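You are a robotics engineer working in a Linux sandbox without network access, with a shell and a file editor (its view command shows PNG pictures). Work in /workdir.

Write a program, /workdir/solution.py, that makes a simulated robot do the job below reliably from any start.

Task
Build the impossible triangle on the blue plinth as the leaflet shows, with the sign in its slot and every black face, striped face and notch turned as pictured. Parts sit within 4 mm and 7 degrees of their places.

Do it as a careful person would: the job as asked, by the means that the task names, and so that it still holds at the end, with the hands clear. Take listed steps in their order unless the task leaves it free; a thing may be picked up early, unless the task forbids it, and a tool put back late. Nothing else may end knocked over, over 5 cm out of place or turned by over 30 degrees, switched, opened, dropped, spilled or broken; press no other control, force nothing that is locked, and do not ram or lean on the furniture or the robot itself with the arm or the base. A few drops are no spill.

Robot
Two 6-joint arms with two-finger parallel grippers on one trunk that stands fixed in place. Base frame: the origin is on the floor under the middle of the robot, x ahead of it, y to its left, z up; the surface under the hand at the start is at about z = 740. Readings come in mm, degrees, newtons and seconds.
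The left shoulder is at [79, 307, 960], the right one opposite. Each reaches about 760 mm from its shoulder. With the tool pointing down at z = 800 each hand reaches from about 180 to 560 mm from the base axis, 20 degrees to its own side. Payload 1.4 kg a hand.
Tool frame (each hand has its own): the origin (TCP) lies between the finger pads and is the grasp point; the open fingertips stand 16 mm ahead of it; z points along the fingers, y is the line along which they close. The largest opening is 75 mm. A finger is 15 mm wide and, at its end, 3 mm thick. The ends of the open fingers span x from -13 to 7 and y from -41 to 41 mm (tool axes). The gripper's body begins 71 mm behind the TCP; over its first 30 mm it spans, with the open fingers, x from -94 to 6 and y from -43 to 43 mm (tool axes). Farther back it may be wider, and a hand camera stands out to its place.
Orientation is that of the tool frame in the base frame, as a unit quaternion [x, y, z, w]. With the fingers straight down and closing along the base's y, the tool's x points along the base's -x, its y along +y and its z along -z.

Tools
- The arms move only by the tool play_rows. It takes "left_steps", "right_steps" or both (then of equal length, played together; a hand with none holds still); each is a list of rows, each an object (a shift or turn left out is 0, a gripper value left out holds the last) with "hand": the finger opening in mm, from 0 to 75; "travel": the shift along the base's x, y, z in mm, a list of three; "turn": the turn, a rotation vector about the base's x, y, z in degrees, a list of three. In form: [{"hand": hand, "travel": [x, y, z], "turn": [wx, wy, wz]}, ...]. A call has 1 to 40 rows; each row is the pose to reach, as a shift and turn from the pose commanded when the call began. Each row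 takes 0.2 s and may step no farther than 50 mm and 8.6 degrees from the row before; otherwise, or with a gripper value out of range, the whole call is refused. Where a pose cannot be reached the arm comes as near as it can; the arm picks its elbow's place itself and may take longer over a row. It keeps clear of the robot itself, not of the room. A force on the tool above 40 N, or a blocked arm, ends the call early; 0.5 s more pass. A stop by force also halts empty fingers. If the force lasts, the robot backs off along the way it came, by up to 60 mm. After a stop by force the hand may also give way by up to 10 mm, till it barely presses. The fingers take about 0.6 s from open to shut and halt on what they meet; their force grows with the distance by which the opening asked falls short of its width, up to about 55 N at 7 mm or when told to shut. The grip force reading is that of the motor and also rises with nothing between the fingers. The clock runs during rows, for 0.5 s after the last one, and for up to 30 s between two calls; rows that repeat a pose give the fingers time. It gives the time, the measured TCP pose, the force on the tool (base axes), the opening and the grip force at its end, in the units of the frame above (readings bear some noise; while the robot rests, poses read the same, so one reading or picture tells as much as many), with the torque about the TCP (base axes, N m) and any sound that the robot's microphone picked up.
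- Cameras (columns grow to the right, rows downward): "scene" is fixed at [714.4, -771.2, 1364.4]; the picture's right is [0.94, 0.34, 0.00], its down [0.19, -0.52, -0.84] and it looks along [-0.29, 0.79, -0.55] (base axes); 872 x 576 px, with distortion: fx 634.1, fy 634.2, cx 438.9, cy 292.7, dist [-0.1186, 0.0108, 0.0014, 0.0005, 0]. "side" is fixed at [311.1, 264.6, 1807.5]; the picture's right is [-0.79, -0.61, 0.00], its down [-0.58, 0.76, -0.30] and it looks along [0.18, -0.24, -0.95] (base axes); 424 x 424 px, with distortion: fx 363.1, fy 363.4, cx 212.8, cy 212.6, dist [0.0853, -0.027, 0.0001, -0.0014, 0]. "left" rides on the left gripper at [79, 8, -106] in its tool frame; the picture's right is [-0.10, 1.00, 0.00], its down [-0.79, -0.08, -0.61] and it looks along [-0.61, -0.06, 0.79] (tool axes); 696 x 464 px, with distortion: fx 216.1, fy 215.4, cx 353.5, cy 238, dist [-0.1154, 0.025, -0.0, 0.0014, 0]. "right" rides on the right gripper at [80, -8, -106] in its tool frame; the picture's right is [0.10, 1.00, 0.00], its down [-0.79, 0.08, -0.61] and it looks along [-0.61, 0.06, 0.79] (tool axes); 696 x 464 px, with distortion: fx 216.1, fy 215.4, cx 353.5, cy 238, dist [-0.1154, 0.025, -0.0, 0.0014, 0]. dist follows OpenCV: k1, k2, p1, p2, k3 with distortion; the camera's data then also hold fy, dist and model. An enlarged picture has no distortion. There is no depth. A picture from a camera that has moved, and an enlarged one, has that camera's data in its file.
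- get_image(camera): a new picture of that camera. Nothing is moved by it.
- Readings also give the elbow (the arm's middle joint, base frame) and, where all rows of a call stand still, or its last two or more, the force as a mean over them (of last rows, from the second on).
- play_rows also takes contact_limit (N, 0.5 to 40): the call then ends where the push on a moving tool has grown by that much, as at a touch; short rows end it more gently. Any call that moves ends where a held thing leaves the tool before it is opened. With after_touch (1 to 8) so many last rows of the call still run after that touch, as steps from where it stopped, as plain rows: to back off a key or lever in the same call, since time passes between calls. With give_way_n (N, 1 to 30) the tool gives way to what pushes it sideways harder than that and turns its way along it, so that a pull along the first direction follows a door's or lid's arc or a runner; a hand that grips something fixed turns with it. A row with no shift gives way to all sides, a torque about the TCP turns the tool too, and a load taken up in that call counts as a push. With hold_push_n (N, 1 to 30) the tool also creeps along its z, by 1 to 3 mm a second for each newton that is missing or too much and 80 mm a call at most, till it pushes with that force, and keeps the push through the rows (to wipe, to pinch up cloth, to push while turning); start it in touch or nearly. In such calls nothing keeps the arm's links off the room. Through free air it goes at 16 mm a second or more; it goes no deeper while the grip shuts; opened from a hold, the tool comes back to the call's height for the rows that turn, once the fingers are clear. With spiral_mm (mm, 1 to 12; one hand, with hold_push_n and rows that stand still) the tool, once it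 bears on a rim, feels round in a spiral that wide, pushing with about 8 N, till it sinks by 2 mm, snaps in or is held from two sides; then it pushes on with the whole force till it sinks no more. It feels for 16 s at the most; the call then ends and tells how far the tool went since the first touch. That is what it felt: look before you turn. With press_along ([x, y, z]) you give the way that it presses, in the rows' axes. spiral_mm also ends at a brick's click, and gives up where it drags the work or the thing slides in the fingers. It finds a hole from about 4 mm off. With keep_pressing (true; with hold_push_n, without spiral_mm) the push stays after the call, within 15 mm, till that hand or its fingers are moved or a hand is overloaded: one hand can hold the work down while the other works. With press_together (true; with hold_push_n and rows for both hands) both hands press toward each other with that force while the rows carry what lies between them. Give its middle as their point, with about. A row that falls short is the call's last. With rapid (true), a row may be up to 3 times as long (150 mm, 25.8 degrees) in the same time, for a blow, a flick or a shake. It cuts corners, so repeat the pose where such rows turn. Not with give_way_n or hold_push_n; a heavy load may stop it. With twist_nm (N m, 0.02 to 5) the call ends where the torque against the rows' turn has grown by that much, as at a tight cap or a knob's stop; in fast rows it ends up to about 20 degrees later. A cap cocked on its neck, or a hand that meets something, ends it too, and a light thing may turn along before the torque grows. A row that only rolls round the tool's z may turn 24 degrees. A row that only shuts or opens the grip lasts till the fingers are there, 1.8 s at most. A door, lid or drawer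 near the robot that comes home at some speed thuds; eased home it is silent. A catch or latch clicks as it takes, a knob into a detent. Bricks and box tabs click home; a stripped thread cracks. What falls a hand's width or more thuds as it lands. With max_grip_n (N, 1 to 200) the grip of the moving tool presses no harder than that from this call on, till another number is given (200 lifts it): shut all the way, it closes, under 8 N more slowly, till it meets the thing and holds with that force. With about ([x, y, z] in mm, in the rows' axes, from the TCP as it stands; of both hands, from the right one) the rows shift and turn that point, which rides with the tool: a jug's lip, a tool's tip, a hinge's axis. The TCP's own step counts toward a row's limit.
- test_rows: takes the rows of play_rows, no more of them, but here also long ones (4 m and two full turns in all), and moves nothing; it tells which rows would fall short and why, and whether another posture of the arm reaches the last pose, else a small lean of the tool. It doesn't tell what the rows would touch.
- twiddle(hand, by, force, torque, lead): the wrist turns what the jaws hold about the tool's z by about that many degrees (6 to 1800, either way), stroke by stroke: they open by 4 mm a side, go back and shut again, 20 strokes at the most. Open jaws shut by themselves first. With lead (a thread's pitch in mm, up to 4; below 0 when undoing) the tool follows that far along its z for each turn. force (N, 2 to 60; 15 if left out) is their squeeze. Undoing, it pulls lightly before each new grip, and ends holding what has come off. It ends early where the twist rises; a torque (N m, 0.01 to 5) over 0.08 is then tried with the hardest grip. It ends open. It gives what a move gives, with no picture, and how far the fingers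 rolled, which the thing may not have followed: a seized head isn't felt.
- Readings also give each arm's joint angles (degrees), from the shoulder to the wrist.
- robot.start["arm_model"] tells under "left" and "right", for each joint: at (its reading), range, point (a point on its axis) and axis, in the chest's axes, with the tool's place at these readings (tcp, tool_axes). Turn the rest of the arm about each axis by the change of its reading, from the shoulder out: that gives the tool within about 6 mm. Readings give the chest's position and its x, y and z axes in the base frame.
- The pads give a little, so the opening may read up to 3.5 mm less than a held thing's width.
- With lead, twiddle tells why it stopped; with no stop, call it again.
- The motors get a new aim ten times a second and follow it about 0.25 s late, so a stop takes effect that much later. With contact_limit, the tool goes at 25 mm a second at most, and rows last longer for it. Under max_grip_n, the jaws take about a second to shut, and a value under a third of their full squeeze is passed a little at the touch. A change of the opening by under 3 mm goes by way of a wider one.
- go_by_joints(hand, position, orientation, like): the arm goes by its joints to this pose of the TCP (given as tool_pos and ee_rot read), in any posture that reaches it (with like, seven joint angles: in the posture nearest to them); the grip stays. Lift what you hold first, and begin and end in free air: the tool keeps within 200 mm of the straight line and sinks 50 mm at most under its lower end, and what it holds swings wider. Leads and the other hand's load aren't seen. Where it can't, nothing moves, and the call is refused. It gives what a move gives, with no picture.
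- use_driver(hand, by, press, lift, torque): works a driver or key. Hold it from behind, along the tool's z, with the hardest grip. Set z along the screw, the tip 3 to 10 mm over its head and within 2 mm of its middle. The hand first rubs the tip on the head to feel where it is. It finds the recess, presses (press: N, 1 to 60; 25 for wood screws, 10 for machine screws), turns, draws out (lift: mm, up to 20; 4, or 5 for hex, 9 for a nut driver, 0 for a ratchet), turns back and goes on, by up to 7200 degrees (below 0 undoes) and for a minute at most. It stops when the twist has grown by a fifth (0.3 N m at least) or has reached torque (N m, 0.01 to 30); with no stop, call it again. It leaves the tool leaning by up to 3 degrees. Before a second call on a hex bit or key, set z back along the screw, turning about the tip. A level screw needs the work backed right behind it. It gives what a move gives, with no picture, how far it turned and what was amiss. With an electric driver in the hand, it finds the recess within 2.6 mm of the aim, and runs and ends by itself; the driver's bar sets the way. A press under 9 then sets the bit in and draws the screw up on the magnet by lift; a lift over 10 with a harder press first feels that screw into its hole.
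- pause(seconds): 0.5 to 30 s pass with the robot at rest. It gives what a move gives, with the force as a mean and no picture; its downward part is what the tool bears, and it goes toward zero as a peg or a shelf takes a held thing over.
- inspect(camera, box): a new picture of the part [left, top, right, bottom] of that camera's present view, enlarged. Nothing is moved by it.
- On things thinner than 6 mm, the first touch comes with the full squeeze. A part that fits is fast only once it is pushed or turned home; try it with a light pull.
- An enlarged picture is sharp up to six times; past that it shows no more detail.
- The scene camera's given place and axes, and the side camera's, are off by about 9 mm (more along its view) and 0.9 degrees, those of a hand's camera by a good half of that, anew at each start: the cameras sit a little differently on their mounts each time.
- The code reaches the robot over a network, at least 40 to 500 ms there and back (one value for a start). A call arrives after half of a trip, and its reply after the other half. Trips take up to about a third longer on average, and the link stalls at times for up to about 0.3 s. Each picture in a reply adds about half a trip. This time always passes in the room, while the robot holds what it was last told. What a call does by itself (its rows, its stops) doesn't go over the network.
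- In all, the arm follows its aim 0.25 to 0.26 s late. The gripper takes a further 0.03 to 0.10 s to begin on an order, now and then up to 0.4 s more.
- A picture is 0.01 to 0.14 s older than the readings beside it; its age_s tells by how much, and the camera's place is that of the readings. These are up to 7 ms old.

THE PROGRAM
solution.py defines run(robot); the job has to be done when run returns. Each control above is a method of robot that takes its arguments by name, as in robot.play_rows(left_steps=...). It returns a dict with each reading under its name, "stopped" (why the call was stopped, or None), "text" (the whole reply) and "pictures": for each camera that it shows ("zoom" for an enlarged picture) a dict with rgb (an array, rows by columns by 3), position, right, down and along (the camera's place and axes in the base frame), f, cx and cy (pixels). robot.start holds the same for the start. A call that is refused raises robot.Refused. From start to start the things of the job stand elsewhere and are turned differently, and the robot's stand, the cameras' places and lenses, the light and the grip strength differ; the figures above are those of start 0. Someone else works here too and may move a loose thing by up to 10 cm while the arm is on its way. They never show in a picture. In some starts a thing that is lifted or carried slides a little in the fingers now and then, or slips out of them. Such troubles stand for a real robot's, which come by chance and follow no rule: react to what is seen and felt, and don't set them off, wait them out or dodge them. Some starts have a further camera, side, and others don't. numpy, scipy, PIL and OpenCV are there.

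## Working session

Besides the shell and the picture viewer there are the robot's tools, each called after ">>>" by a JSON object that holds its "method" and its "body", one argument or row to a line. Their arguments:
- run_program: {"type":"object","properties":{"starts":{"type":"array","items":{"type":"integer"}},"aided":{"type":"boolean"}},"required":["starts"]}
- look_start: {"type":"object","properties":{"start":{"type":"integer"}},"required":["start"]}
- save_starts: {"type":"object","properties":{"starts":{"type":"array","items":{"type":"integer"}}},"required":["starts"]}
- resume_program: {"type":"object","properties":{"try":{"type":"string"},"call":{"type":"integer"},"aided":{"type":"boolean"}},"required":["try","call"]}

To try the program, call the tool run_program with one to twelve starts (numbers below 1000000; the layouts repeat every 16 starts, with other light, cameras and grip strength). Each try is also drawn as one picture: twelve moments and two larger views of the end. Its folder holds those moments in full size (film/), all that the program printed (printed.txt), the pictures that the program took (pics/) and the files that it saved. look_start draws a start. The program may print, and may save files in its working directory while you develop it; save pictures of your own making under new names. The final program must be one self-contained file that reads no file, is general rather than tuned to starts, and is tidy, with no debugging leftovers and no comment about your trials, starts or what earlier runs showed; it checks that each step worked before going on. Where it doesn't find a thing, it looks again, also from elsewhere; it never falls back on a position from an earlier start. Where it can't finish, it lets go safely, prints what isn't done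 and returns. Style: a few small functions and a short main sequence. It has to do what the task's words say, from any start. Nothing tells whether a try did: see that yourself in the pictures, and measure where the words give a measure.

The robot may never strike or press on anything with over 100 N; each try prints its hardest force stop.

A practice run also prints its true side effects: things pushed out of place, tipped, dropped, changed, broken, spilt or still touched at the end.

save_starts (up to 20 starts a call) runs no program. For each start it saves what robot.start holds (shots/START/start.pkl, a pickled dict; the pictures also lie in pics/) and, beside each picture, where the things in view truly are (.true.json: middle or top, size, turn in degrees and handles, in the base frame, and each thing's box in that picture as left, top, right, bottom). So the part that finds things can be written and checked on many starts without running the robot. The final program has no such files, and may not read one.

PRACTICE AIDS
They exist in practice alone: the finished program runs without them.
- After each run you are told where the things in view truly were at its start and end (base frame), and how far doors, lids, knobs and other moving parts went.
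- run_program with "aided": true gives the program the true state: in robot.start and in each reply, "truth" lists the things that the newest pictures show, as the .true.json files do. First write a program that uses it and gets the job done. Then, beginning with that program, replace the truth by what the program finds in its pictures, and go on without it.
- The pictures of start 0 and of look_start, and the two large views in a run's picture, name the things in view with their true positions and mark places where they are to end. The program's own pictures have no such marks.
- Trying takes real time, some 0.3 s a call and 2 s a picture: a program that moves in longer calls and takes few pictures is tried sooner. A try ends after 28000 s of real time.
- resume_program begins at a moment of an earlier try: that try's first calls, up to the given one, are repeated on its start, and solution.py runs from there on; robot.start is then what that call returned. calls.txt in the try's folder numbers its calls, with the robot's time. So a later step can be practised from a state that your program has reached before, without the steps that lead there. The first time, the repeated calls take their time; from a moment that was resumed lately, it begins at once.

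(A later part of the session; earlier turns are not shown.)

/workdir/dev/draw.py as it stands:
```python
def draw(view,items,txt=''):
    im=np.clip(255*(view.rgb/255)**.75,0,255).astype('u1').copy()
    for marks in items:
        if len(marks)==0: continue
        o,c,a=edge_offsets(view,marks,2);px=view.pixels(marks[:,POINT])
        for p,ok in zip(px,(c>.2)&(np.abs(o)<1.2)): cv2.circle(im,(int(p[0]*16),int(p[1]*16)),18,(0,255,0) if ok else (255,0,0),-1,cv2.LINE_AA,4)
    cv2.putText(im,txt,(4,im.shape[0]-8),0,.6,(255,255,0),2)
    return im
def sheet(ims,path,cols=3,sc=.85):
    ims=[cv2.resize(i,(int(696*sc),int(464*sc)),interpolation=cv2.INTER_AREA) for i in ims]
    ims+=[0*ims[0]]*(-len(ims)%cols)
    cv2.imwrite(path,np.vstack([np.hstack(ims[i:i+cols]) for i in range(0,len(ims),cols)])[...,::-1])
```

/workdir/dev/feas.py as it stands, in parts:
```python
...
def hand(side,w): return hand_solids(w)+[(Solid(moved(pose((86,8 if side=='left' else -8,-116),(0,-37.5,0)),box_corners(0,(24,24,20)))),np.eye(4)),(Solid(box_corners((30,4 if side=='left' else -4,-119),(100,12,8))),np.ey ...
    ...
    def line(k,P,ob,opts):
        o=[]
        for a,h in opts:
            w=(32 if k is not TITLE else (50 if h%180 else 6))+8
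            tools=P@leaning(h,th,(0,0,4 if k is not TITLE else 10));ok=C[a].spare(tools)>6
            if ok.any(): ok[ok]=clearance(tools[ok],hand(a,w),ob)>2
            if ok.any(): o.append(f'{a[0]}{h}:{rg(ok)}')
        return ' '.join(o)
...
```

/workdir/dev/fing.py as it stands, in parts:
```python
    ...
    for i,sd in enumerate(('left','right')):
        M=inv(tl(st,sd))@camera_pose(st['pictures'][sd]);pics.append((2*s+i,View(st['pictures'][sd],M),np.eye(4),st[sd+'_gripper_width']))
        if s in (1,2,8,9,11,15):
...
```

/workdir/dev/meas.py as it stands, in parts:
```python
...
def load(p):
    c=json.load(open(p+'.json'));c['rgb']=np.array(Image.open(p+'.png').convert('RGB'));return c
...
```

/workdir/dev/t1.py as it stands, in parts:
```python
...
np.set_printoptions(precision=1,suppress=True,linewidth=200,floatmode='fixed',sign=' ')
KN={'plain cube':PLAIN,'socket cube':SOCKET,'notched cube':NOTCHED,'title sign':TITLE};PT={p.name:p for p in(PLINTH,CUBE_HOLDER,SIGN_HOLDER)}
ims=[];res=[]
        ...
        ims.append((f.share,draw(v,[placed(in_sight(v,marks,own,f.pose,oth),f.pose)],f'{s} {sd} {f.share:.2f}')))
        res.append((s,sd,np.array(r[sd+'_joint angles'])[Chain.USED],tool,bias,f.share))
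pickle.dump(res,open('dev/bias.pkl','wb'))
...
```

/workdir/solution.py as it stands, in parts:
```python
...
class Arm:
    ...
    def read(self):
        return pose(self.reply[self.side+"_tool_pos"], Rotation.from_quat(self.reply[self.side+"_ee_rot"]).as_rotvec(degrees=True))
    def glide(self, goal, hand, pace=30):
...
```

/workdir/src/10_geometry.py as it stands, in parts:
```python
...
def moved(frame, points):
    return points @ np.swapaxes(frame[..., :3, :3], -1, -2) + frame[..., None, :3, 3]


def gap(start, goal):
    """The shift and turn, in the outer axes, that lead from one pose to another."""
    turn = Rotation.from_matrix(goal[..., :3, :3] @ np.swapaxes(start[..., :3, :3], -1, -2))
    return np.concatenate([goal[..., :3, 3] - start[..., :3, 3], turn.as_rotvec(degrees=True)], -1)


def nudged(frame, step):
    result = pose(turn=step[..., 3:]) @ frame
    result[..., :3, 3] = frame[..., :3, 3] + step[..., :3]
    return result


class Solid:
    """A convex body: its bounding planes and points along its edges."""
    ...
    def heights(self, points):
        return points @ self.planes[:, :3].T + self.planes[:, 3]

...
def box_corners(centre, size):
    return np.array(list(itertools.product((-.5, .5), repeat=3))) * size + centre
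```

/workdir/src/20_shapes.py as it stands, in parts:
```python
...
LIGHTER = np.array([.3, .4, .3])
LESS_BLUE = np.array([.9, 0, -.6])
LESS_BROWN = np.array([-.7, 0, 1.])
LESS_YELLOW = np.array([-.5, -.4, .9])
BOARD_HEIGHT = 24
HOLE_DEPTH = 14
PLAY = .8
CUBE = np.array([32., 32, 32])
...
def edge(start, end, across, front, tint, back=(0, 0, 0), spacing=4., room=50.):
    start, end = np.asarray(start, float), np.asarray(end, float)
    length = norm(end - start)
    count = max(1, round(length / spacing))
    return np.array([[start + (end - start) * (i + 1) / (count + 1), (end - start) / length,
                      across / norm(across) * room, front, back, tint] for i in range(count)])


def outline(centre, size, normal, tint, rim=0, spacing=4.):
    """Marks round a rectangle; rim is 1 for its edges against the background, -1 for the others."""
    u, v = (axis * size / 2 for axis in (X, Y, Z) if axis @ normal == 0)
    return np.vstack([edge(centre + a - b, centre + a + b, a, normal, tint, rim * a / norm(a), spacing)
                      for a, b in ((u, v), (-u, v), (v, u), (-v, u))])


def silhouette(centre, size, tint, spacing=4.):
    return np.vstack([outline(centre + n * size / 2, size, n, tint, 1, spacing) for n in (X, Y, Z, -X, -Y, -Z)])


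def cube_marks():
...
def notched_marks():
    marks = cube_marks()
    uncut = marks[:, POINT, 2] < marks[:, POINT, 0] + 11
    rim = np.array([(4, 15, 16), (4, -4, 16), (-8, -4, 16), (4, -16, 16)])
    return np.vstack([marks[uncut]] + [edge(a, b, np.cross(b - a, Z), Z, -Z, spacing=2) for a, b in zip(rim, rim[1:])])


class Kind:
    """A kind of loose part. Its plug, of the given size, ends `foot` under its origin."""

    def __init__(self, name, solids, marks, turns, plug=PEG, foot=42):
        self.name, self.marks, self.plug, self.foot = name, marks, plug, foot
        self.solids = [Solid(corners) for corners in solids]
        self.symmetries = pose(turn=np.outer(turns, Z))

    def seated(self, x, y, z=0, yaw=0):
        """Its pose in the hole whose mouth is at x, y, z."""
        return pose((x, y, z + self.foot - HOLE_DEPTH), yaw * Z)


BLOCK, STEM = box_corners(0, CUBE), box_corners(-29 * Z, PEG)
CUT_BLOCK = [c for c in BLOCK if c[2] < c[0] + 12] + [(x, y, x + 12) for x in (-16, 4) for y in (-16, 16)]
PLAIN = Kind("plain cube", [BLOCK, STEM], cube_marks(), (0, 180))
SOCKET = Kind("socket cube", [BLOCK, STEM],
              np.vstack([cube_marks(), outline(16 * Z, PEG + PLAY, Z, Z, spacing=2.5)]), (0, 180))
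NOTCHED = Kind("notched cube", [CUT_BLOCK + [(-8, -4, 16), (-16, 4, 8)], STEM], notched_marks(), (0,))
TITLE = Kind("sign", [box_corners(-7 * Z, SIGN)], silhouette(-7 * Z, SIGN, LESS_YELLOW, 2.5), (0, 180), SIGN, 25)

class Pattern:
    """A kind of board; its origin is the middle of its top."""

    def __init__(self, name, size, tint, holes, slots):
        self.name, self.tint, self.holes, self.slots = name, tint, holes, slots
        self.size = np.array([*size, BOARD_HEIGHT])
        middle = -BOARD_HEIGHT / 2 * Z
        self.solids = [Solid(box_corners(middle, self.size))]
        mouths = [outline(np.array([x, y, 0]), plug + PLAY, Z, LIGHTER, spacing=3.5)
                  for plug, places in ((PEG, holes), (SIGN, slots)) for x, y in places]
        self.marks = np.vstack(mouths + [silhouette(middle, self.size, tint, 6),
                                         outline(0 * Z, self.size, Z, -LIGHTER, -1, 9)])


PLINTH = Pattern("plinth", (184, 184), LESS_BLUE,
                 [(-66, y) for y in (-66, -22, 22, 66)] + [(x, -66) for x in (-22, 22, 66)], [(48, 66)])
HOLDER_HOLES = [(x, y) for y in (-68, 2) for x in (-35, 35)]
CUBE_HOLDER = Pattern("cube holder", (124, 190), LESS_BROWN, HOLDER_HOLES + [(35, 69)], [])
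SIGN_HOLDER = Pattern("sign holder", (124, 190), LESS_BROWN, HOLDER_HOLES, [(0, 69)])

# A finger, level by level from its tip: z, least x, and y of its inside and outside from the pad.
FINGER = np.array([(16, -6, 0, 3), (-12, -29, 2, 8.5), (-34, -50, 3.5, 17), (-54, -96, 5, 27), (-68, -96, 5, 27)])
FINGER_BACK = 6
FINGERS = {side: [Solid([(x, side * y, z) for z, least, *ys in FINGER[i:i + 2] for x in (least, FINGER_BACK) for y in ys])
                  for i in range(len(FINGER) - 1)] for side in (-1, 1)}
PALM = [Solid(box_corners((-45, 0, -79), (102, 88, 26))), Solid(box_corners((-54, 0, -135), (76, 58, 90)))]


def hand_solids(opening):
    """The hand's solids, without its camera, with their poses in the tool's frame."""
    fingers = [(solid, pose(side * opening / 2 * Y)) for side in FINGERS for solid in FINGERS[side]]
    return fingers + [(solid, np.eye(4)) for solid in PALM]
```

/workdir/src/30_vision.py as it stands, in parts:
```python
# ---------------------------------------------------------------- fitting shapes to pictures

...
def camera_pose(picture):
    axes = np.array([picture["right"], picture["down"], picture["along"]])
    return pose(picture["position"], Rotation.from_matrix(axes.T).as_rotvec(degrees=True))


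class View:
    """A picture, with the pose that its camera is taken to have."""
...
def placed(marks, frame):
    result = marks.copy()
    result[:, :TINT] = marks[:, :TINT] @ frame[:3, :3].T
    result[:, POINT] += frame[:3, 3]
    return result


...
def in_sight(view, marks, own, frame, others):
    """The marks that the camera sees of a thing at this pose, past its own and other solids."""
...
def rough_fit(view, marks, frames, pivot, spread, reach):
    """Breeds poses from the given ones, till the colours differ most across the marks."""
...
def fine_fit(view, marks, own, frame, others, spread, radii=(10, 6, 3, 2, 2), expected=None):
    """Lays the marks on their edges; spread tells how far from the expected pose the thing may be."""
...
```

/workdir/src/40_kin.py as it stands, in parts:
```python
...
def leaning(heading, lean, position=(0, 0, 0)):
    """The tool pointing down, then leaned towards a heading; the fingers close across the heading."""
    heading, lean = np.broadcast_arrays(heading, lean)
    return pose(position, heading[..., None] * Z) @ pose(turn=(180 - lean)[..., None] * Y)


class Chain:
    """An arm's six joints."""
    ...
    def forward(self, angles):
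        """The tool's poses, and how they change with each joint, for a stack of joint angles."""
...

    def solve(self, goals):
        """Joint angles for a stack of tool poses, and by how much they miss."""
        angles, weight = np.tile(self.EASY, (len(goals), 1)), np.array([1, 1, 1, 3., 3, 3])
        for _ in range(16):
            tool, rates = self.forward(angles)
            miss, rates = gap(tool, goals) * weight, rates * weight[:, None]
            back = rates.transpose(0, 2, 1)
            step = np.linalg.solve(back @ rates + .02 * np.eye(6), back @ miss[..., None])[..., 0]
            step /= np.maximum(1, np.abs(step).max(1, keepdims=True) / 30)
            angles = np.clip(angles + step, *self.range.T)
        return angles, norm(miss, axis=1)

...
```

View /workdir/view/a.png

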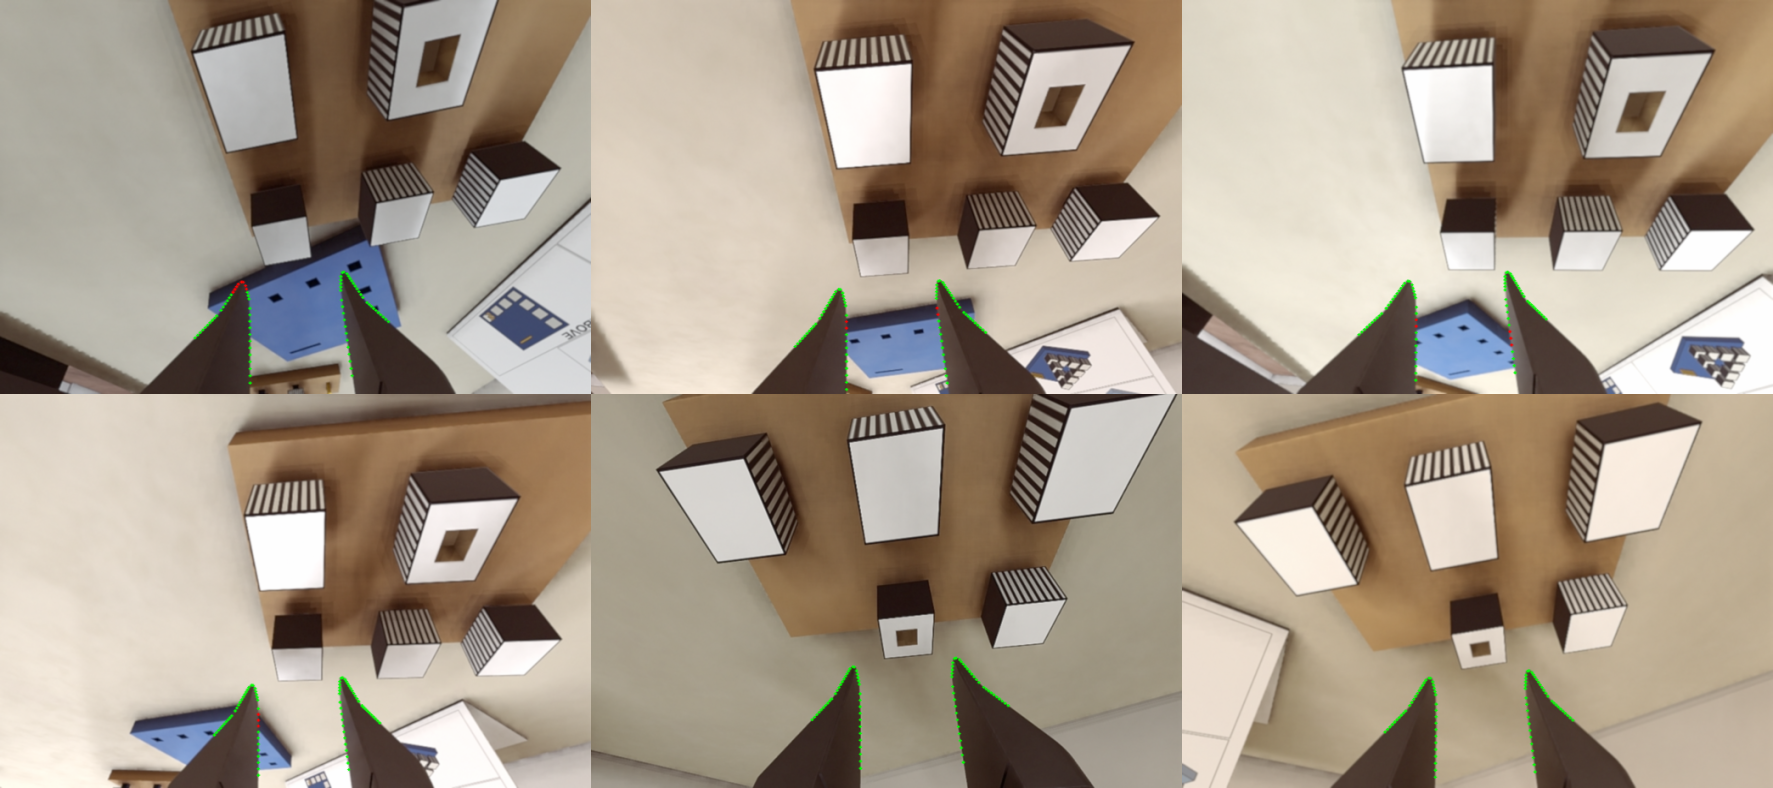

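```bash
cd /workdir && python3 - <<'EOF'
s=open('src/20_shapes.py').read()
a=s.index('class Pattern:')
s=s[:a]+'''class Pattern:
    """A kind of board; its origin is the middle of its top."""

    def __init__(self, name, size, tint, play, holes, slots):
        self.name, self.holes, self.slots = name, holes, slots
        self.size = np.array([*size, BOARD_HEIGHT])
        middle = -BOARD_HEIGHT / 2 * Z
        self.solids = [Solid(box_corners(middle, self.size))]
        mouths = [outline(np.array([x, y, 0]), plug + play, Z, LIGHTER, spacing=3.5)
                  for plug, places in ((PEG, holes), (SIGN, slots)) for x, y in places]
        self.marks = np.vstack(mouths + [silhouette(middle, self.size, tint, 6),
                                         outline(0 * Z, self.size, Z, -LIGHTER, -1, 9)])


PLINTH = Pattern("plinth", (184, 184), LESS_BLUE, PLAY,
                 [(-66, y) for y in (-66, -22, 22, 66)] + [(x, -66) for x in (-22, 22, 66)], [(48, 66)])
HOLDER_HOLES = [(x, y) for y in (-68, 2) for x in (-35, 35)]
CUBE_HOLDER = Pattern("cube holder", (124, 190), LESS_BROWN, 2, HOLDER_HOLES + [(35, 69)], [])
SIGN_HOLDER = Pattern("sign holder", (124, 190), LESS_BROWN, 2, HOLDER_HOLES, [(0, 69)])

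# A finger, level by level from its tip: z, least x, and y of its inside and outside from the pad.
FINGER = np.array([(16, -5, 0, 3), (-13, -29, .5, 7.5), (-34, -50, 1, 16), (-54, -96, 2, 26), (-68, -96, 2, 26)])
FINGER_BACK = 7.5
FINGERS = {side: [Solid([(x, side * y, z) for z, least, *ys in FINGER[i:i + 2] for x in (least, FINGER_BACK) for y in ys])
                  for i in range(len(FINGER) - 1)] for side in (-1, 1)}
FINGER_OUTLINE = np.array([(-36.6, .9, -23.6), (-5.9, -.4, 12.8), (5.4, .2, 15.6),
                           (6.9, 2.3, 14.3), (7.5, 6.8, -13.6), (8.5, 16.5, -39)])
PALM = [Solid(box_corners((-45, 0, -79), (102, 88, 26))), Solid(box_corners((-54, 0, -135), (76, 58, 90)))]
CAMERA_BODY = Solid(moved(pose((86, 0, -116), -37.5 * Y), box_corners(0, (24, 40, 20))))


def hand_solids(opening, frame=np.eye(4)):
    """The hand's solids, without its camera, each with its pose."""
    fingers = [(solid, frame @ pose(side * opening / 2 * Y)) for side in FINGERS for solid in FINGERS[side]]
    return fingers + [(solid, frame) for solid in PALM]


def finger_marks(opening):
    lines = {side: (FINGER_OUTLINE + opening / 2 * Y) * (1, side, 1) for side in (-1, 1)}
    return np.vstack([edge(a, b, across, X - Z, LIGHTER, spacing=2) for side, line in lines.items()
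                      for a, b, across in zip(line, line[1:], (-side * Y, -side * Y, Z, side * Y, side * Y))])
'''
s=s.replace('''    """A kind of loose part. Its plug, of the given size, ends `foot` under its origin."""

    def __init__(self, name, solids, marks, turns, plug=PEG, foot=42):
        self.name, self.marks, self.plug, self.foot = name, marks, plug, foot
''','''    """A kind of loose part. It is gripped round `grip`, and its plug ends `foot` under its origin."""

    def __init__(self, name, solids, marks, turns=(0, 180), headings=(0, 90, 180, 270), grip=(0, 0, 4),
                 body=CUBE, plug=PEG, foot=42):
        self.name, self.marks, self.headings, self.grip = name, marks, headings, grip
        self.body, self.plug, self.foot = body, plug, foot
''')
a=s.index('PLAIN = Kind(');b=s.index('class Pattern:')
s=s[:a]+'''PLAIN = Kind("plain cube", [BLOCK, STEM], cube_marks())
SOCKET = Kind("socket cube", [BLOCK, STEM], np.vstack([cube_marks(), outline(16 * Z, PEG + PLAY, Z, Z, spacing=2.5)]))
NOTCHED = Kind("notched cube", [CUT_BLOCK + [(-8, -4, 16), (-16, 4, 8)], STEM], notched_marks(),
               turns=(0,), headings=(0, 180), grip=(2, 0, 2))
TITLE = Kind("sign", [box_corners(0, SIGN)], silhouette(0 * Z, SIGN, LESS_YELLOW, 2.5),
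             grip=(0, 0, 19), body=SIGN, plug=SIGN, foot=18)


'''+s[b:]
open('src/20_shapes.py','w').write(s)

s=open('src/10_geometry.py').read()
s=s.rstrip()+'''


def clearance(frames, body, obstacles):
    """How near a body of solids comes to other solids, at each pose of a stack."""
    theirs = moved(inv(frames), np.vstack([moved(at, solid.points) for solid, at in obstacles]))
    mine = moved(frames, np.vstack([moved(at, solid.corners) for solid, at in body]))
    return np.min([solid.heights(moved(inv(at), points)).max(-1).min(-1)
                   for solids, points in ((body, theirs), (obstacles, mine)) for solid, at in solids], 0)
'''
open('src/10_geometry.py','w').write(s)

s=open('src/30_vision.py').read()
s=s.rstrip()+'''


def best_fit(view, marks, own, frame, others, spread, pivot=None, reach=8):
    """Fits a shape near a pose, and searches round that pose while the fit is poor."""
    best = fine_fit(view, marks, own, frame, others, 2 * spread)
    shown = in_sight(view, marks, own, frame, others)
    for scale, enough in ((1, .8), (1.6, .65), (2.2, .5)):
        if best.share < enough and len(shown) > 15:
            guess = rough_fit(view, shown, frame[None], frame[:3, 3] if pivot is None else pivot, spread * scale, reach)
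            best = max(best, fine_fit(view, marks, own, guess, others, 2 * spread), key=lambda fit: fit.score)
    return best
'''
open('src/30_vision.py','w').write(s)
EOF
cat > src/35_things.py <<'EOF'
# ---------------------------------------------------------------- the things on the table

TABLE = 740
BOARD_TOP = TABLE + BOARD_HEIGHT


class Trouble(Exception):
    """A step did not work."""


class Part:
    """A loose part, with its pose on the board or in the hand that has it."""

    def __init__(self, kind, owner, local):
        self.kind, self.owner, self.local = kind, owner, local
        owner.parts.append(self)

    @property
    def pose(self):
        return self.owner.pose @ self.local

    def solids(self, frame=None):
        return [(solid, self.pose if frame is None else frame) for solid in self.kind.solids]

    def pass_to(self, owner, local):
        self.owner.parts.remove(self)
        self.__init__(self.kind, owner, local)

    def fit(self, view, others, spread):
        return best_fit(view, self.kind.marks, self.solids(np.eye(4)), self.pose, others, np.repeat(spread, 3), reach=4)


class Board:
    """The plinth or a holder, with the parts that stand in it."""

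    def __init__(self, pattern, frame):
        self.pattern, self.pose, self.parts = pattern, frame, []

    def solids(self, frame=None, without=None):
        frame = self.pose if frame is None else frame
        return [(self.pattern.solids[0], frame)] + [solid for part in self.parts if part is not without
                                                    for solid in part.solids(frame @ part.local)]

    def marks(self):
        return np.vstack([self.pattern.marks] + [placed(part.kind.marks[::2], part.local) for part in self.parts])
EOF
cat > src/50_arm.py <<'EOF'
TRAVEL_HEIGHT = TABLE + 200
CLOSE_VIEW = np.array([-1.02, -1.05, 1.02, .3])
WIDE_VIEW = np.array([-1.5, -1., 1.5, 1.])
SHAKE = np.array([.7, 1.2, .8, 1.1, 1.1, 1.1])


class Arm:
    """An arm with its hand and camera. Its pose is the reading, put right by what the camera saw."""

    def __init__(self, robot, side):
        self.robot, self.side, self.chain = robot, side, Chain(robot.start, side)
        self.parts, self.bias = [], np.zeros(6)
        self.take(robot.start)
        self.aim, self.opening = self.read, 75
        self.lens = robot.start["pictures"][side]
        self.given_mount = self.mount = inv(self.read) @ camera_pose(self.lens)

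    @property
    def pose(self):
        return nudged(self.read, self.bias)

    def take(self, reply):
        turn = Rotation.from_quat(reply[self.side + "_ee_rot"]).as_rotvec(degrees=True)
        self.read = pose(reply[self.side + "_tool_pos"], turn)
        self.angles = np.array(reply[self.side + "_joint angles"])[Chain.USED]
        self.width = reply[self.side + "_gripper_width"]

    def solids(self):
        return hand_solids(self.width, self.pose) + [solid for part in self.parts for solid in part.solids()]

    def play(self, aims, **options):
        """Commands these poses, one a row."""
        for first in range(0, len(aims), 40):
            some = np.array(aims[first:first + 40])
            rows = [{"travel": step[:3].tolist(), "turn": step[3:].tolist(), "hand": float(self.opening)}
                    for step in gap(self.aim, some)]
            reply = self.robot.play_rows(**{self.side + "_steps": rows}, **options)
            self.take(reply)
            self.aim = self.read if reply["stopped"] else some[-1]
            if reply["stopped"]:
                raise Trouble(f"the {self.side} arm was stopped: {reply['stopped']}")

    def grip(self, opening):
        self.opening = opening
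        self.play([self.aim] * 3)

    def glide(self, goals, pace=20):
        """Goes straight through these poses, to within a centimetre."""
        aims = [self.aim]
        for goal in goals:
            way = gap(aims[-1], nudged(goal, -self.bias))
            count = int(max(norm(way[:3]), 5.5 * norm(way[3:])) / pace) + 1
            aims += list(nudged(aims[-1], np.linspace(way / count, way, count)))
        self.play(aims[1:] + aims[-1:])
        self.aim = nudged(self.aim, .3 * gap(self.aim, self.read))

    def ease(self, goals, rows=5, fade=8, shake=1.):
        """Makes small moves while shaking the joints a little, so that their friction lets go."""
        aims, lag = [self.aim], gap(self.pose, self.aim)
        for goal in goals:
            way = gap(aims[-1], nudged(goal, lag))
            count = max(rows, int(max(norm(way[:3]) / 12, norm(way[3:]) / 2.5)) + 1)
            aims += list(nudged(aims[-1], np.linspace(way / count, way, count)))
        aims = np.array(aims[1:] + aims[-1:] * fade)
        wiggles = SHAKE * list(itertools.product((-1, 1), repeat=6)) @ self.chain.forward(self.angles[None])[1][0].T
        wiggle = wiggles[norm(wiggles * [1, 1, 1, 2, 2, 2], axis=1).argmin()]
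        left = np.arange(len(aims))[::-1]
        self.play(nudged(aims, np.outer(np.clip((left - 1) / fade, 0, 1) * (-1) ** left * shake, wiggle)))

    def travel(self, goal):
        """Goes up, across by the joints, and down to a pose."""
        ends = np.array([self.pose, goal])
        ends[:, 2, 3] = np.maximum(ends[:, 2, 3], TRAVEL_HEIGHT)
        start, end = self.chain.solve(nudged(ends, -self.bias), bend=20)[0]
        across = self.chain.forward(np.linspace(start, end, int(np.abs(end - start).max() / 12) + 2))[0]
        self.glide([*nudged(across, self.bias), goal], 40)

    def park(self):
        shoulder = self.chain.points[0]
        self.travel(leaning(0, 0, (shoulder[0] + 220, 1.3 * shoulder[1], TRAVEL_HEIGHT + 20)))

    def picture(self, window=CLOSE_VIEW):
        box = window * self.lens["f"] + 2 * [self.lens["cx"], self.lens["cy"]]
        box = np.clip(box, 0, 2 * np.shape(self.lens["rgb"])[1::-1]).round().astype(int).tolist()
        picture = self.robot.inspect(camera=self.side, box=box)["pictures"]["zoom"]
        self.read = camera_pose(picture) @ inv(self.given_mount)
        return picture

    def view(self, picture):
        return View(picture, self.pose @ self.mount)

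    def calibrate(self):
        """Finds from the fingers in its picture where the camera truly sits on the hand."""
        view = View(self.picture(), self.given_mount)
        fit = best_fit(view, finger_marks(self.width), [], np.eye(4), [], np.repeat([6, .4], 3), view.eye, 5)
        if fit.share < .5:
            raise Trouble(f"the {self.side} camera does not show the fingers")
        self.mount = inv(fit.pose) @ self.given_mount

    def look(self, board, window=CLOSE_VIEW):
        """Finds a board in a new picture. It lies level, which tells the hand's true height and lean."""
        picture = self.picture(window)
        view = self.view(picture)
        fit = best_fit(view, board.marks(), board.solids(np.eye(4)), board.pose, self.solids(),
                       np.repeat([6, 2.5], 3), view.eye, 12)
        if fit.share < .5 or fit.found < 40:
            raise Trouble(f"the {board.pattern.name} is not where it was")
        in_hand = inv(self.pose) @ fit.pose
        level = pose(turn=np.degrees(np.arctan2(*(fit.pose[1, 0] - fit.pose[0, 1], fit.pose[0, 0] + fit.pose[1, 1]))) * Z)
        tool = level @ inv(in_hand)
        board.pose = pose((*(self.pose - tool)[:2, 3], BOARD_TOP)) @ level
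        self.bias = gap(self.read, board.pose @ inv(in_hand))
        return self.view(picture)
EOF
cat > src/60_plan.py <<'EOF'
# ---------------------------------------------------------------- choosing a grasp

Grasp = collections.namedtuple("Grasp", "merit arm part hold width seat")
LEANS = np.arange(0, 51, 5)
SPARE_OPENING = 18


def ease_of(arm, tools, width, obstacles):
    """Rates tool poses by the reach and the room that they leave; below -50 they can't be used."""
    spare = arm.chain.spare(tools)
    room = np.zeros(len(tools))
    if (spare > 4).any():
        body = hand_solids(width + SPARE_OPENING) + [(CAMERA_BODY, np.eye(4))]
        room[spare > 4] = clearance(tools[spare > 4], body, obstacles)
    return np.where(room > 1.5, -60 / np.clip(spare, 4, 40) - 20 / np.clip(room, 1.5, 12), -100)


def choose_grasp(arms, parts, board, seat):
    """The best way to bring one of these parts to a seat on a board."""
    grasps, kind = [], parts[0].kind
    for arm, heading in itertools.product(arms, kind.headings):
        holds = leaning(heading, LEANS, kind.grip)
        width = kind.body[0 if heading % 180 else 1]
        for turned in seat @ kind.symmetries:
            placing = ease_of(arm, board.pose @ turned @ holds, width, board.solids(without=parts[0]))
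            for part in parts if placing.max() > -50 else []:
                picking = ease_of(arm, part.pose @ holds, width, part.owner.solids(without=part))
                merits = placing + picking - np.abs(LEANS - 12) / 8
                grasps.append(Grasp(merits.max(), arm, part, holds[merits.argmax()], width, turned))
    best = max(grasps, key=lambda grasp: grasp.merit, default=None)
    if best is None or best.merit < -90:
        raise Trouble(f"no hand can bring a {kind.name} to its place")
    return best
EOF
cat > src/70_skills.py <<'EOF'
# ---------------------------------------------------------------- picking and plugging

def raised(frame, height):
    return pose(height * Z) @ frame


def within(step, shift, turn):
    return norm(step[:3]) < shift and norm(step[3:]) < turn


def measure_standing(arm, part, view):
    """Where on its board a part stands."""
    fit = part.fit(view, arm.solids() + part.owner.solids(without=part), [1., 1.5])
    if fit.share < .45:
        raise Trouble(f"a {part.kind.name} is not where it was")
    return inv(part.owner.pose) @ fit.pose


def measure_held(arm, part, view):
    fit = part.fit(view, hand_solids(arm.width, arm.pose), [2., 4.])
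    if fit.share < .45:
        raise Trouble(f"the {part.kind.name} is not in the hand as it should be")
    part.local = inv(arm.pose) @ fit.pose


def take_hold(grasp):
    """Brings the hand round a part, by sight, and shuts it."""
    arm, part, board = grasp.arm, grasp.part, grasp.part.owner
    arm.opening = grasp.width + SPARE_OPENING
    arm.travel(raised(part.pose @ grasp.hold, 75))
    measure_standing(arm, part, arm.look(board))
    arm.ease([raised(part.pose @ grasp.hold, 38)], fade=5)
    arm.look(board)
    arm.ease([raised(part.pose @ grasp.hold, height) for height in (32, 3)], rows=3)
    for _ in range(4):
        arm.look(board)
        if within(gap(arm.pose, part.pose @ grasp.hold), 2.5, 2):
            break
        arm.ease([part.pose @ grasp.hold], rows=2)
    arm.grip(0)
    if abs(arm.width - grasp.width) > 3:
        raise Trouble(f"the fingers missed the {part.kind.name}")
    part.pass_to(arm, inv(grasp.hold))


def pick(grasp):
    arm, part = grasp.arm, grasp.part
    take_hold(grasp)
    arm.ease([raised(arm.pose, height) for height in (25, 65)], rows=4, fade=2, shake=.7)
    measure_held(arm, part, arm.view(arm.picture()))


def plug_in(arm, part, board, seat):
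    """Dips a corner of the plug into its hole, slides it to the hole's corner, rights it and presses."""
    kind = part.kind
    mouth = seat @ pose((HOLE_DEPTH - kind.foot) * Z)
    towards = np.sign(moved(inv(part.local), arm.mount[None, :3, 3])[0, :2])
    lean = 7 + 2 * round(mouth[2, 3] / 44)

    def tool(offset, height, lean):
        corner = np.append(towards * kind.plug[:2] / 2, 0)
        tipped = pose(corner + (*(towards * offset), height), np.cross(Z, (*towards, 0)) * lean)
        return board.pose @ mouth @ tipped @ pose(kind.foot * Z - corner) @ inv(part.local)

    short = -np.sqrt(kind.plug[:2]) * .9
    arm.travel(tool(short, 55, lean))
    arm.look(board)
    for attempt in range(5):
        arm.ease([tool(short, height, lean) for height in ((40, 10) if attempt == 0 else (12,))], rows=3)
        for _ in range(4):
            measure_held(arm, part, arm.look(board))
            miss = gap(arm.pose, tool(short, 8, lean))
            note('hover', arm, part, board, seat, towards, miss)
            if within(miss * [1, 1, .4, 1, 1, 1], 3, 2):
                break
            arm.ease([tool(short, 8, lean)], rows=2)
        for name, stage, shake in (('land', (short, -6, lean), .5), ('slide', (6, -8, lean), .6), ('right', (5, -12, -1), .6), ('press', (0, -24, 0), 1)):
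            if name == 'land':
                lag = gap(arm.pose, arm.aim)
            arm.ease([nudged(nudged(tool(*stage), lag), -gap(arm.pose, arm.aim))], rows=5, fade=2, shake=shake)
            view = arm.look(board)
            note(name, arm, part, board, seat, towards, view=view)
        depth = gap(board.pose @ seat, part.pose)[2]
        if depth < 2.5:
            arm.ease([nudged(nudged(tool(0, -16, 0), lag), -gap(arm.pose, arm.aim))], rows=2, fade=3, shake=.6)
            return
        arm.ease([nudged(nudged(tool(0, 12, 0), lag), -gap(arm.pose, arm.aim))], rows=4, fade=4)
    raise Trouble(f"the {kind.name} does not go in")


def let_go(grasp, board):
    arm, part = grasp.arm, grasp.part
    arm.grip(grasp.width + SPARE_OPENING)
    part.pass_to(board, grasp.seat)
    arm.glide([raised(arm.pose, 55)], 12)
    miss = gap(grasp.seat, measure_standing(arm, part, arm.look(board)))
    log('placed', miss)


def drag(grasp, board, goal):
    """Slides a board by a part that stands in it and is held."""
    arm = grasp.arm
    lag = gap(arm.pose, arm.aim)
    hold = inv(board.pose) @ arm.pose
    for _ in range(5):
        way = gap(board.pose, goal)
        log('drag', way, gap(nudged(arm.pose, lag), arm.aim), gap(hold, inv(board.pose) @ arm.pose))
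        if within(way, 12, 10):
            break
        arm.ease([goal @ hold], rows=12, fade=2, shake=.5)
        arm.look(board)
    arm.ease([nudged(nudged(raised(board.pose @ hold, -4), lag), -gap(arm.pose, arm.aim))])
    arm.look(board)
    log('dragged', gap(board.pose, goal), gap(nudged(arm.pose, lag), arm.aim), gap(hold, inv(board.pose) @ arm.pose))
EOF
cat > src/90_main.py <<'EOF'
# ---------------------------------------------------------------- the job

STEPS = [(TITLE, 48, 66, 0), (SOCKET, 66, -66, 0), (PLAIN, -66, -66, 0), (PLAIN, -66, 66, 0), (PLAIN, -66, 22, 0),
         (PLAIN, -66, -22, 0), (PLAIN, -22, -66, 0), (PLAIN, 22, -66, 0), (SOCKET, 66, -66, 44), (NOTCHED, 66, -66, 88)]


def run(robot):
    arms = [Arm(robot, side) for side in ("left", "right")]
    for arm in arms:
        arm.park()
        arm.calibrate()
    plinth, *holders = survey(robot, arms)
    last = None
    for index, (kind, *place) in enumerate(STEPS):
        parts = [part for holder in holders for part in holder.parts if part.kind is kind]
        grasp = choose_grasp(arms, parts, plinth, kind.seated(*place))
        if last not in (None, grasp.arm):
            last.park()
        last = grasp.arm
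        pick(grasp)
        plug_in(grasp.arm, grasp.part, plinth, grasp.seat)
        if index == 1:
            home = plinth.pose
            drag(grasp, plinth, pose((440, home[1, 3], BOARD_TOP), -135 * Z))
        if index == 7:
            drag(grasp, plinth, home)
        let_go(grasp, plinth)
    last.park()
EOF
cat > dev/hooks.py <<'EOF'
# ======== development hooks
import pickle, time, traceback, os
np.set_printoptions(precision=1, suppress=True, linewidth=220, floatmode='fixed', sign=' ')
class DBG: t=0; n=0; f=None; truth=None; pics=0; robot=None; force=None
def log(*a):
    if DBG.f is None: DBG.f=open('log.txt','w')
    print('%5.0f c%-3d p%-3d'%(DBG.t,DBG.n,DBG.pics),*a,file=DBG.f,flush=True)
KN={'plain cube':PLAIN,'socket cube':SOCKET,'notched cube':NOTCHED,'title sign':TITLE}
class Spy:
    def __init__(s,r): s.r=r;s.start=r.start;s.Refused=r.Refused
    def __getattr__(s,k):
        def f(**kw):
            r=getattr(s.r,k)(**kw);DBG.n+=1;DBG.t=r.get('time',DBG.t)
            if 'truth' in r: DBG.truth=r['truth']
            if r.get('stopped'): log('STOPPED',r['stopped'])
            for l in r.get('text','').split('\n'):
                if any(w in l.lower() for w in('sound','thud','click','heard')): log('SOUND',l[:200])
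            for name,p in (r.get('pictures') or {}).items():
                DBG.pics+=1;os.makedirs('d',exist_ok=True);q=dict(p);q['rgb']=cv2.imencode('.jpg',np.asarray(p['rgb']),[1,93])[1];pickle.dump(q,open(f'd/{DBG.pics:03d}.pic','wb'))
            return r
        return f
_best_fit=best_fit
def best_fit(view,marks,own,frame,others,spread,pivot=None,reach=8):
    f=_best_fit(view,marks,own,frame,others,spread,pivot,reach)
    os.makedirs('d',exist_ok=True)
    with open(f'd/{DBG.pics:03d}.fit','ab') as o: pickle.dump(dict(eye=view.eye,axes=view.axes,marks=placed(in_sight(view,marks,own,f.pose,others),f.pose).astype('f4'),frame=frame,pose=f.pose,found=f.found,shown=f.shown,n=len(marks)),o)
    log('    fit',len(marks),f.found,f.shown,'%.2f'%f.share,gap(frame,f.pose))
    return f
def note(name,arm,part,board,seat,towards,miss=None,view=None):
    k=part.kind;P=part.pose
    if view is not None: P=part.fit(view,hand_solids(arm.width,arm.pose)+board.solids(),[2.,4.]).pose
    L=inv(board.pose@seat)@P;c=np.append(towards*k.plug[:2]/2,-k.foot);d=moved(L,c[None])[0]-c-14*Z;r=gap(np.eye(4),L)[3:]
    log('  ',name.ljust(6),'corner',d*(*towards,1),'tilt',np.array([r[1]*towards[0],-r[0]*towards[1],r[2]]),'lag',gap(arm.read,arm.aim),'slip',gap(part.local,inv(arm.pose)@P))
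_choose=choose_grasp
def choose_grasp(arms,parts,board,seat):
    t=time.time();g=_choose(arms,parts,board,seat)
    log('GRASP',g.part.kind.name,g.arm.side,'merit %.1f'%g.merit,'lean %.0f'%np.degrees(np.arccos(-g.hold[2,2])),'w',g.width,'from',g.part.pose[:3,3],'to',seat[:3,3],'cpu %.1f'%(time.time()-t))
    return g
def true_survey(robot,arms):
    T=robot.start['truth'];T=T if isinstance(T,list) else T['things']
    out=[]
    for p in(PLINTH,CUBE_HOLDER,SIGN_HOLDER):
        t=[t for t in T if t['name']==p.name][0];out.append(Board(p,pose(np.add(t['centre'],12*Z),t['yaw']*Z)))
    for k,x,y,r in((PLAIN,35,-68,0),(PLAIN,-35,-68,90),(PLAIN,35,2,90),(SOCKET,-35,2,0),(PLAIN,35,69,0)): Part(k,out[1],k.seated(x,y,0,r))
    for k,x,y,r in((PLAIN,35,-68,0),(PLAIN,-35,-68,0),(NOTCHED,35,2,0),(SOCKET,-35,2,90),(TITLE,0,69,0)): Part(k,out[2],k.seated(x,y,0,r))
    return out
if 'survey' not in globals(): survey=true_survey
_run=run
def run(robot):
    t=time.time()
    try: _run(Spy(robot));log('END');print('ran to end, robot time',DBG.t,'real %.0f cpu %.0f'%(time.time()-t,time.process_time()))
    except Exception as e: log(traceback.format_exc());print('EXC',repr(e)[:200],DBG.t)
EOF
cat > dev/build.sh <<'EOF'
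#!/bin/bash
# usage: build.sh [extra files...]
cd /workdir
python3 - "$@" <<'PY'
import sys,glob
s='\n\n\n'.join(open(f).read().strip('\n') for f in sorted(glob.glob('src/*.py'))+sys.argv[1:])+'\n'
open('solution.py','w').write(s);compile(s,'solution.py','exec');exec(s,{'__name__':'x'});print(len(s.split('\n')),'lines')
PY
EOF
cat > dev/show.py <<'EOF'
import sys,pickle,glob,os
exec('\n'.join(open(f).read() for f in sorted(glob.glob('src/[1-3]0*.py'))+['dev/draw.py']))
ims=[];run=None
for a in sys.argv[1:]:
    if not a.isdigit(): run=a if os.path.isdir(a) else 'runs/'+a;continue
    p=pickle.load(open(f'{run}/d/{int(a):03d}.pic','rb'));p['rgb']=cv2.imdecode(p['rgb'],1);v=View(p,camera_pose(p));items=[];tx=f'{run[5:]} p{a}'
    if os.path.exists(f'{run}/d/{int(a):03d}.fit') and not os.environ.get('RAW'):
        o=open(f'{run}/d/{int(a):03d}.fit','rb')
        while o.peek(1):
            f=pickle.load(o);C=np.eye(4);C[:3,:3]=f['axes'].T;C[:3,3]=f['eye'];items.append(placed(f['marks'].astype(float),camera_pose(p)@inv(C)));tx+=f" {f['found']}/{f['shown']}"
    ims.append(draw(v,items,tx))
n=len(ims);sheet(ims,'view/a.png',min(n,2 if n in(2,4) else 3),1.3 if n==1 else 1 if n in(2,4) else .8)
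EOF
chmod +x dev/build.sh; sed -i 's/def solve(self, goals):/def solve(self, goals, bend=4):/; /self.range\[2, 0\] = self.straight + 4/d; s/            angles = np.clip(angles + step, \*self.range.T)/&\n            angles[:, 2] = np.maximum(angles[:, 2], self.straight + bend)/; s/"""Joint angles for a stack of tool poses, and by how much they miss."""/"""Joint angles for a stack of tool poses, the elbow bent at least so far, and by how much they miss."""/' src/40_kin.py; dev/build.sh dev/hooks.py; df -h /workdir | tail -1
```

```text
796 lines
/dev/vda        252G  1.7G   80G   2% /
```

>>> {"method": "run_program", "body": {
  "starts": [1,4,6,7],
  "aided": true
}}

```text
start 1: the program ran to its end; ended at 138 s after 88 calls; force stops 0; side effects: it sign is still touched; picture: runs/010_start1/film.png
truly, at the start (base frame, mm): plinth middle [507.0, 53.0, 752.0], turned -161.0 degrees; plain cube middle [488.0, 218.0, 779.0], turned -89.0 degrees; socket cube middle [449.0, -190.0, 779.0], turned -1.0 degrees; plain cube middle [487.0, 288.0, 779.0], turned 1.0 degrees; plain cube middle [379.0, -188.0, 779.0], turned -91.0 degrees; plain cube middle [558.0, 219.0, 779.0], turned 1.0 degrees; plain cube middle [377.0, -258.0, 779.0], turned -91.0 degrees; plain cube middle [625.0, 220.0, 779.0], turned -89.0 degrees; socket cube middle [557.0, 289.0, 779.0], turned -89.0 degrees; notched cube middle [447.0, -260.0, 779.0], turned -91.0 degrees; title sign middle [515.0, -226.0, 768.0], turned -91.0 degrees; sign holder middle [446.0, -225.0, 752.0], turned -91.0 degrees; cube holder middle [556.0, 254.0, 752.0], turned -89.0 degrees
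truly, at the end (base frame, mm): plinth middle [506.0, 50.0, 752.0], turned -160.0 degrees; plain cube middle [488.0, 218.0, 779.0], turned -89.0 degrees; socket cube middle [448.0, -190.0, 779.0], turned -1.0 degrees; plain cube middle [487.0, 288.0, 779.0], turned 1.0 degrees; plain cube middle [378.0, -188.0, 779.0], turned -91.0 degrees; plain cube middle [558.0, 219.0, 779.0], turned 1.0 degrees; plain cube middle [377.0, -258.0, 779.0], turned -91.0 degrees; plain cube middle [625.0, 220.0, 779.0], turned -89.0 degrees; socket cube middle [557.0, 289.0, 779.0], turned -89.0 degrees; notched cube middle [447.0, -260.0, 779.0], turned -91.0 degrees; title sign middle [485.0, -27.0, 785.0], turned -160.0 degrees; sign holder middle [446.0, -225.0, 752.0], turned -91.0 degrees; cube holder middle [556.0, 254.0, 752.0], turned -89.0 degrees; leaflet middle [861.0, 91.0, 873.0], turned -100.0 degrees
EXC Trouble('the sign does not go in') 137.8

start 4: the program ran to its end; ended at 242 s after 133 calls; force stops 0; side effects: it cube1 is still touched; picture: runs/010_start4/film.png
truly, at the start (base frame, mm): plinth middle [535.0, 12.0, 752.0], turned -119.0 degrees; plain cube middle [395.0, 196.0, 779.0], turned -75.0 degrees; socket cube middle [509.0, -286.0, 779.0], turned -11.0 degrees; plain cube middle [377.0, 264.0, 779.0], turned 15.0 degrees; plain cube middle [440.0, -273.0, 779.0], turned -101.0 degrees; plain cube middle [462.0, 215.0, 779.0], turned 15.0 degrees; plain cube middle [427.0, -342.0, 779.0], turned -101.0 degrees; plain cube middle [527.0, 232.0, 779.0], turned -75.0 degrees; socket cube middle [444.0, 282.0, 779.0], turned -75.0 degrees; notched cube middle [496.0, -355.0, 779.0], turned -101.0 degrees; title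 sign middle [569.0, -333.0, 768.0], turned -101.0 degrees; cube holder middle [451.0, 248.0, 752.0], turned -75.0 degrees; sign holder middle [501.0, -320.0, 752.0], turned -101.0 degrees
truly, at the end (base frame, mm): plinth middle [467.0, 16.0, 752.0], turned -135.0 degrees; plain cube middle [395.0, 196.0, 779.0], turned -75.0 degrees; socket cube middle [372.0, 16.0, 779.0], turned 44.0 degrees; plain cube middle [377.0, 264.0, 779.0], turned 15.0 degrees; plain cube middle [440.0, -273.0, 779.0], turned -101.0 degrees; plain cube middle [462.0, 215.0, 779.0], turned 15.0 degrees; plain cube middle [427.0, -342.0, 779.0], turned -101.0 degrees; plain cube middle [527.0, 232.0, 779.0], turned -75.0 degrees; socket cube middle [444.0, 282.0, 779.0], turned -75.0 degrees; notched cube middle [495.0, -355.0, 779.0], turned -101.0 degrees; title sign middle [480.0, -65.0, 768.0], turned -135.0 degrees; cube holder middle [451.0, 248.0, 752.0], turned -75.0 degrees; sign holder middle [500.0, -320.0, 752.0], turned -101.0 degrees
EXC Trouble('the plinth is not where it was') 240.7

start 6: the program ran to its end; ended at 93 s after 66 calls; force stops 0; side effects: it cube7 is still touched; picture: runs/010_start6/film.png
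truly, at the start (base frame, mm): plinth middle [522.0, -6.0, 752.0], turned -150.0 degrees; plain cube middle [402.0, 350.0, 779.0], turned -111.0 degrees; socket cube middle [503.0, -271.0, 779.0], turned 3.0 degrees; plain cube middle [427.0, 415.0, 779.0], turned -21.0 degrees; plain cube middle [434.0, -274.0, 779.0], turned -87.0 degrees; plain cube middle [467.0, 325.0, 779.0], turned -21.0 degrees; plain cube middle [437.0, -344.0, 779.0], turned -87.0 degrees; plain cube middle [530.0, 301.0, 779.0], turned -111.0 degrees; socket cube middle [492.0, 390.0, 779.0], turned -111.0 degrees; notched cube middle [507.0, -341.0, 779.0], turned -87.0 degrees; title sign middle [572.0, -303.0, 768.0], turned -87.0 degrees; sign holder middle [503.0, -306.0, 752.0], turned -87.0 degrees; cube holder middle [478.0, 358.0, 752.0], turned -111.0 degrees
truly, at the end (base frame, mm): plinth middle [464.0, -14.0, 752.0], turned -135.0 degrees; plain cube middle [401.0, 349.0, 779.0], turned -111.0 degrees; socket cube middle [503.0, -271.0, 779.0], turned 2.0 degrees; plain cube middle [426.0, 415.0, 779.0], turned -21.0 degrees; plain cube middle [433.0, -274.0, 779.0], turned -88.0 degrees; plain cube middle [467.0, 324.0, 779.0], turned -21.0 degrees; plain cube middle [436.0, -344.0, 779.0], turned -88.0 degrees; plain cube middle [529.0, 301.0, 779.0], turned -111.0 degrees; socket cube middle [369.0, -14.0, 779.0], turned -133.0 degrees; notched cube middle [506.0, -341.0, 779.0], turned -88.0 degrees; title sign middle [477.0, -95.0, 768.0], turned -135.0 degrees; sign holder middle [503.0, -306.0, 752.0], turned -88.0 degrees; cube holder middle [477.0, 358.0, 752.0], turned -111.0 degrees
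EXC Trouble('the plinth is not where it was') 93.3

start 7: the program ran to its end; ended at 126 s after 88 calls; force stops 0; side effects: it cube7 is still touched; picture: runs/010_start7/film.png
truly, at the start (base frame, mm): plinth middle [548.0, 52.0, 752.0], turned -153.0 degrees; plain cube middle [418.0, 292.0, 779.0], turned -118.0 degrees; socket cube middle [389.0, -189.0, 779.0], turned 12.0 degrees; plain cube middle [451.0, 354.0, 779.0], turned -28.0 degrees; plain cube middle [321.0, -204.0, 779.0], turned -78.0 degrees; plain cube middle [480.0, 259.0, 779.0], turned -28.0 degrees; plain cube middle [336.0, -273.0, 779.0], turned -78.0 degrees; plain cube middle [539.0, 228.0, 779.0], turned -118.0 degrees; socket cube middle [512.0, 321.0, 779.0], turned -118.0 degrees; notched cube middle [404.0, -258.0, 779.0], turned -78.0 degrees; title sign middle [462.0, -209.0, 768.0], turned -78.0 degrees; sign holder middle [394.0, -224.0, 752.0], turned -78.0 degrees; cube holder middle [494.0, 291.0, 752.0], turned -118.0 degrees
truly, at the end (base frame, mm): plinth middle [462.0, 44.0, 752.0], turned -130.0 degrees; plain cube middle [418.0, 292.0, 779.0], turned -118.0 degrees; socket cube middle [389.0, -189.0, 779.0], turned 12.0 degrees; plain cube middle [450.0, 354.0, 779.0], turned -28.0 degrees; plain cube middle [320.0, -204.0, 779.0], turned -78.0 degrees; plain cube middle [480.0, 259.0, 779.0], turned -28.0 degrees; plain cube middle [335.0, -273.0, 779.0], turned -78.0 degrees; plain cube middle [539.0, 228.0, 779.0], turned -118.0 degrees; socket cube middle [367.0, 36.0, 779.0], turned -129.0 degrees; notched cube middle [404.0, -258.0, 779.0], turned -78.0 degrees; title sign middle [482.0, -35.0, 768.0], turned -130.0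 degrees; sign holder middle [394.0, -224.0, 752.0], turned -78.0 degrees; cube holder middle [494.0, 291.0, 752.0], turned -118.0 degrees
EXC Trouble('the plinth is not where it was') 125.6
```

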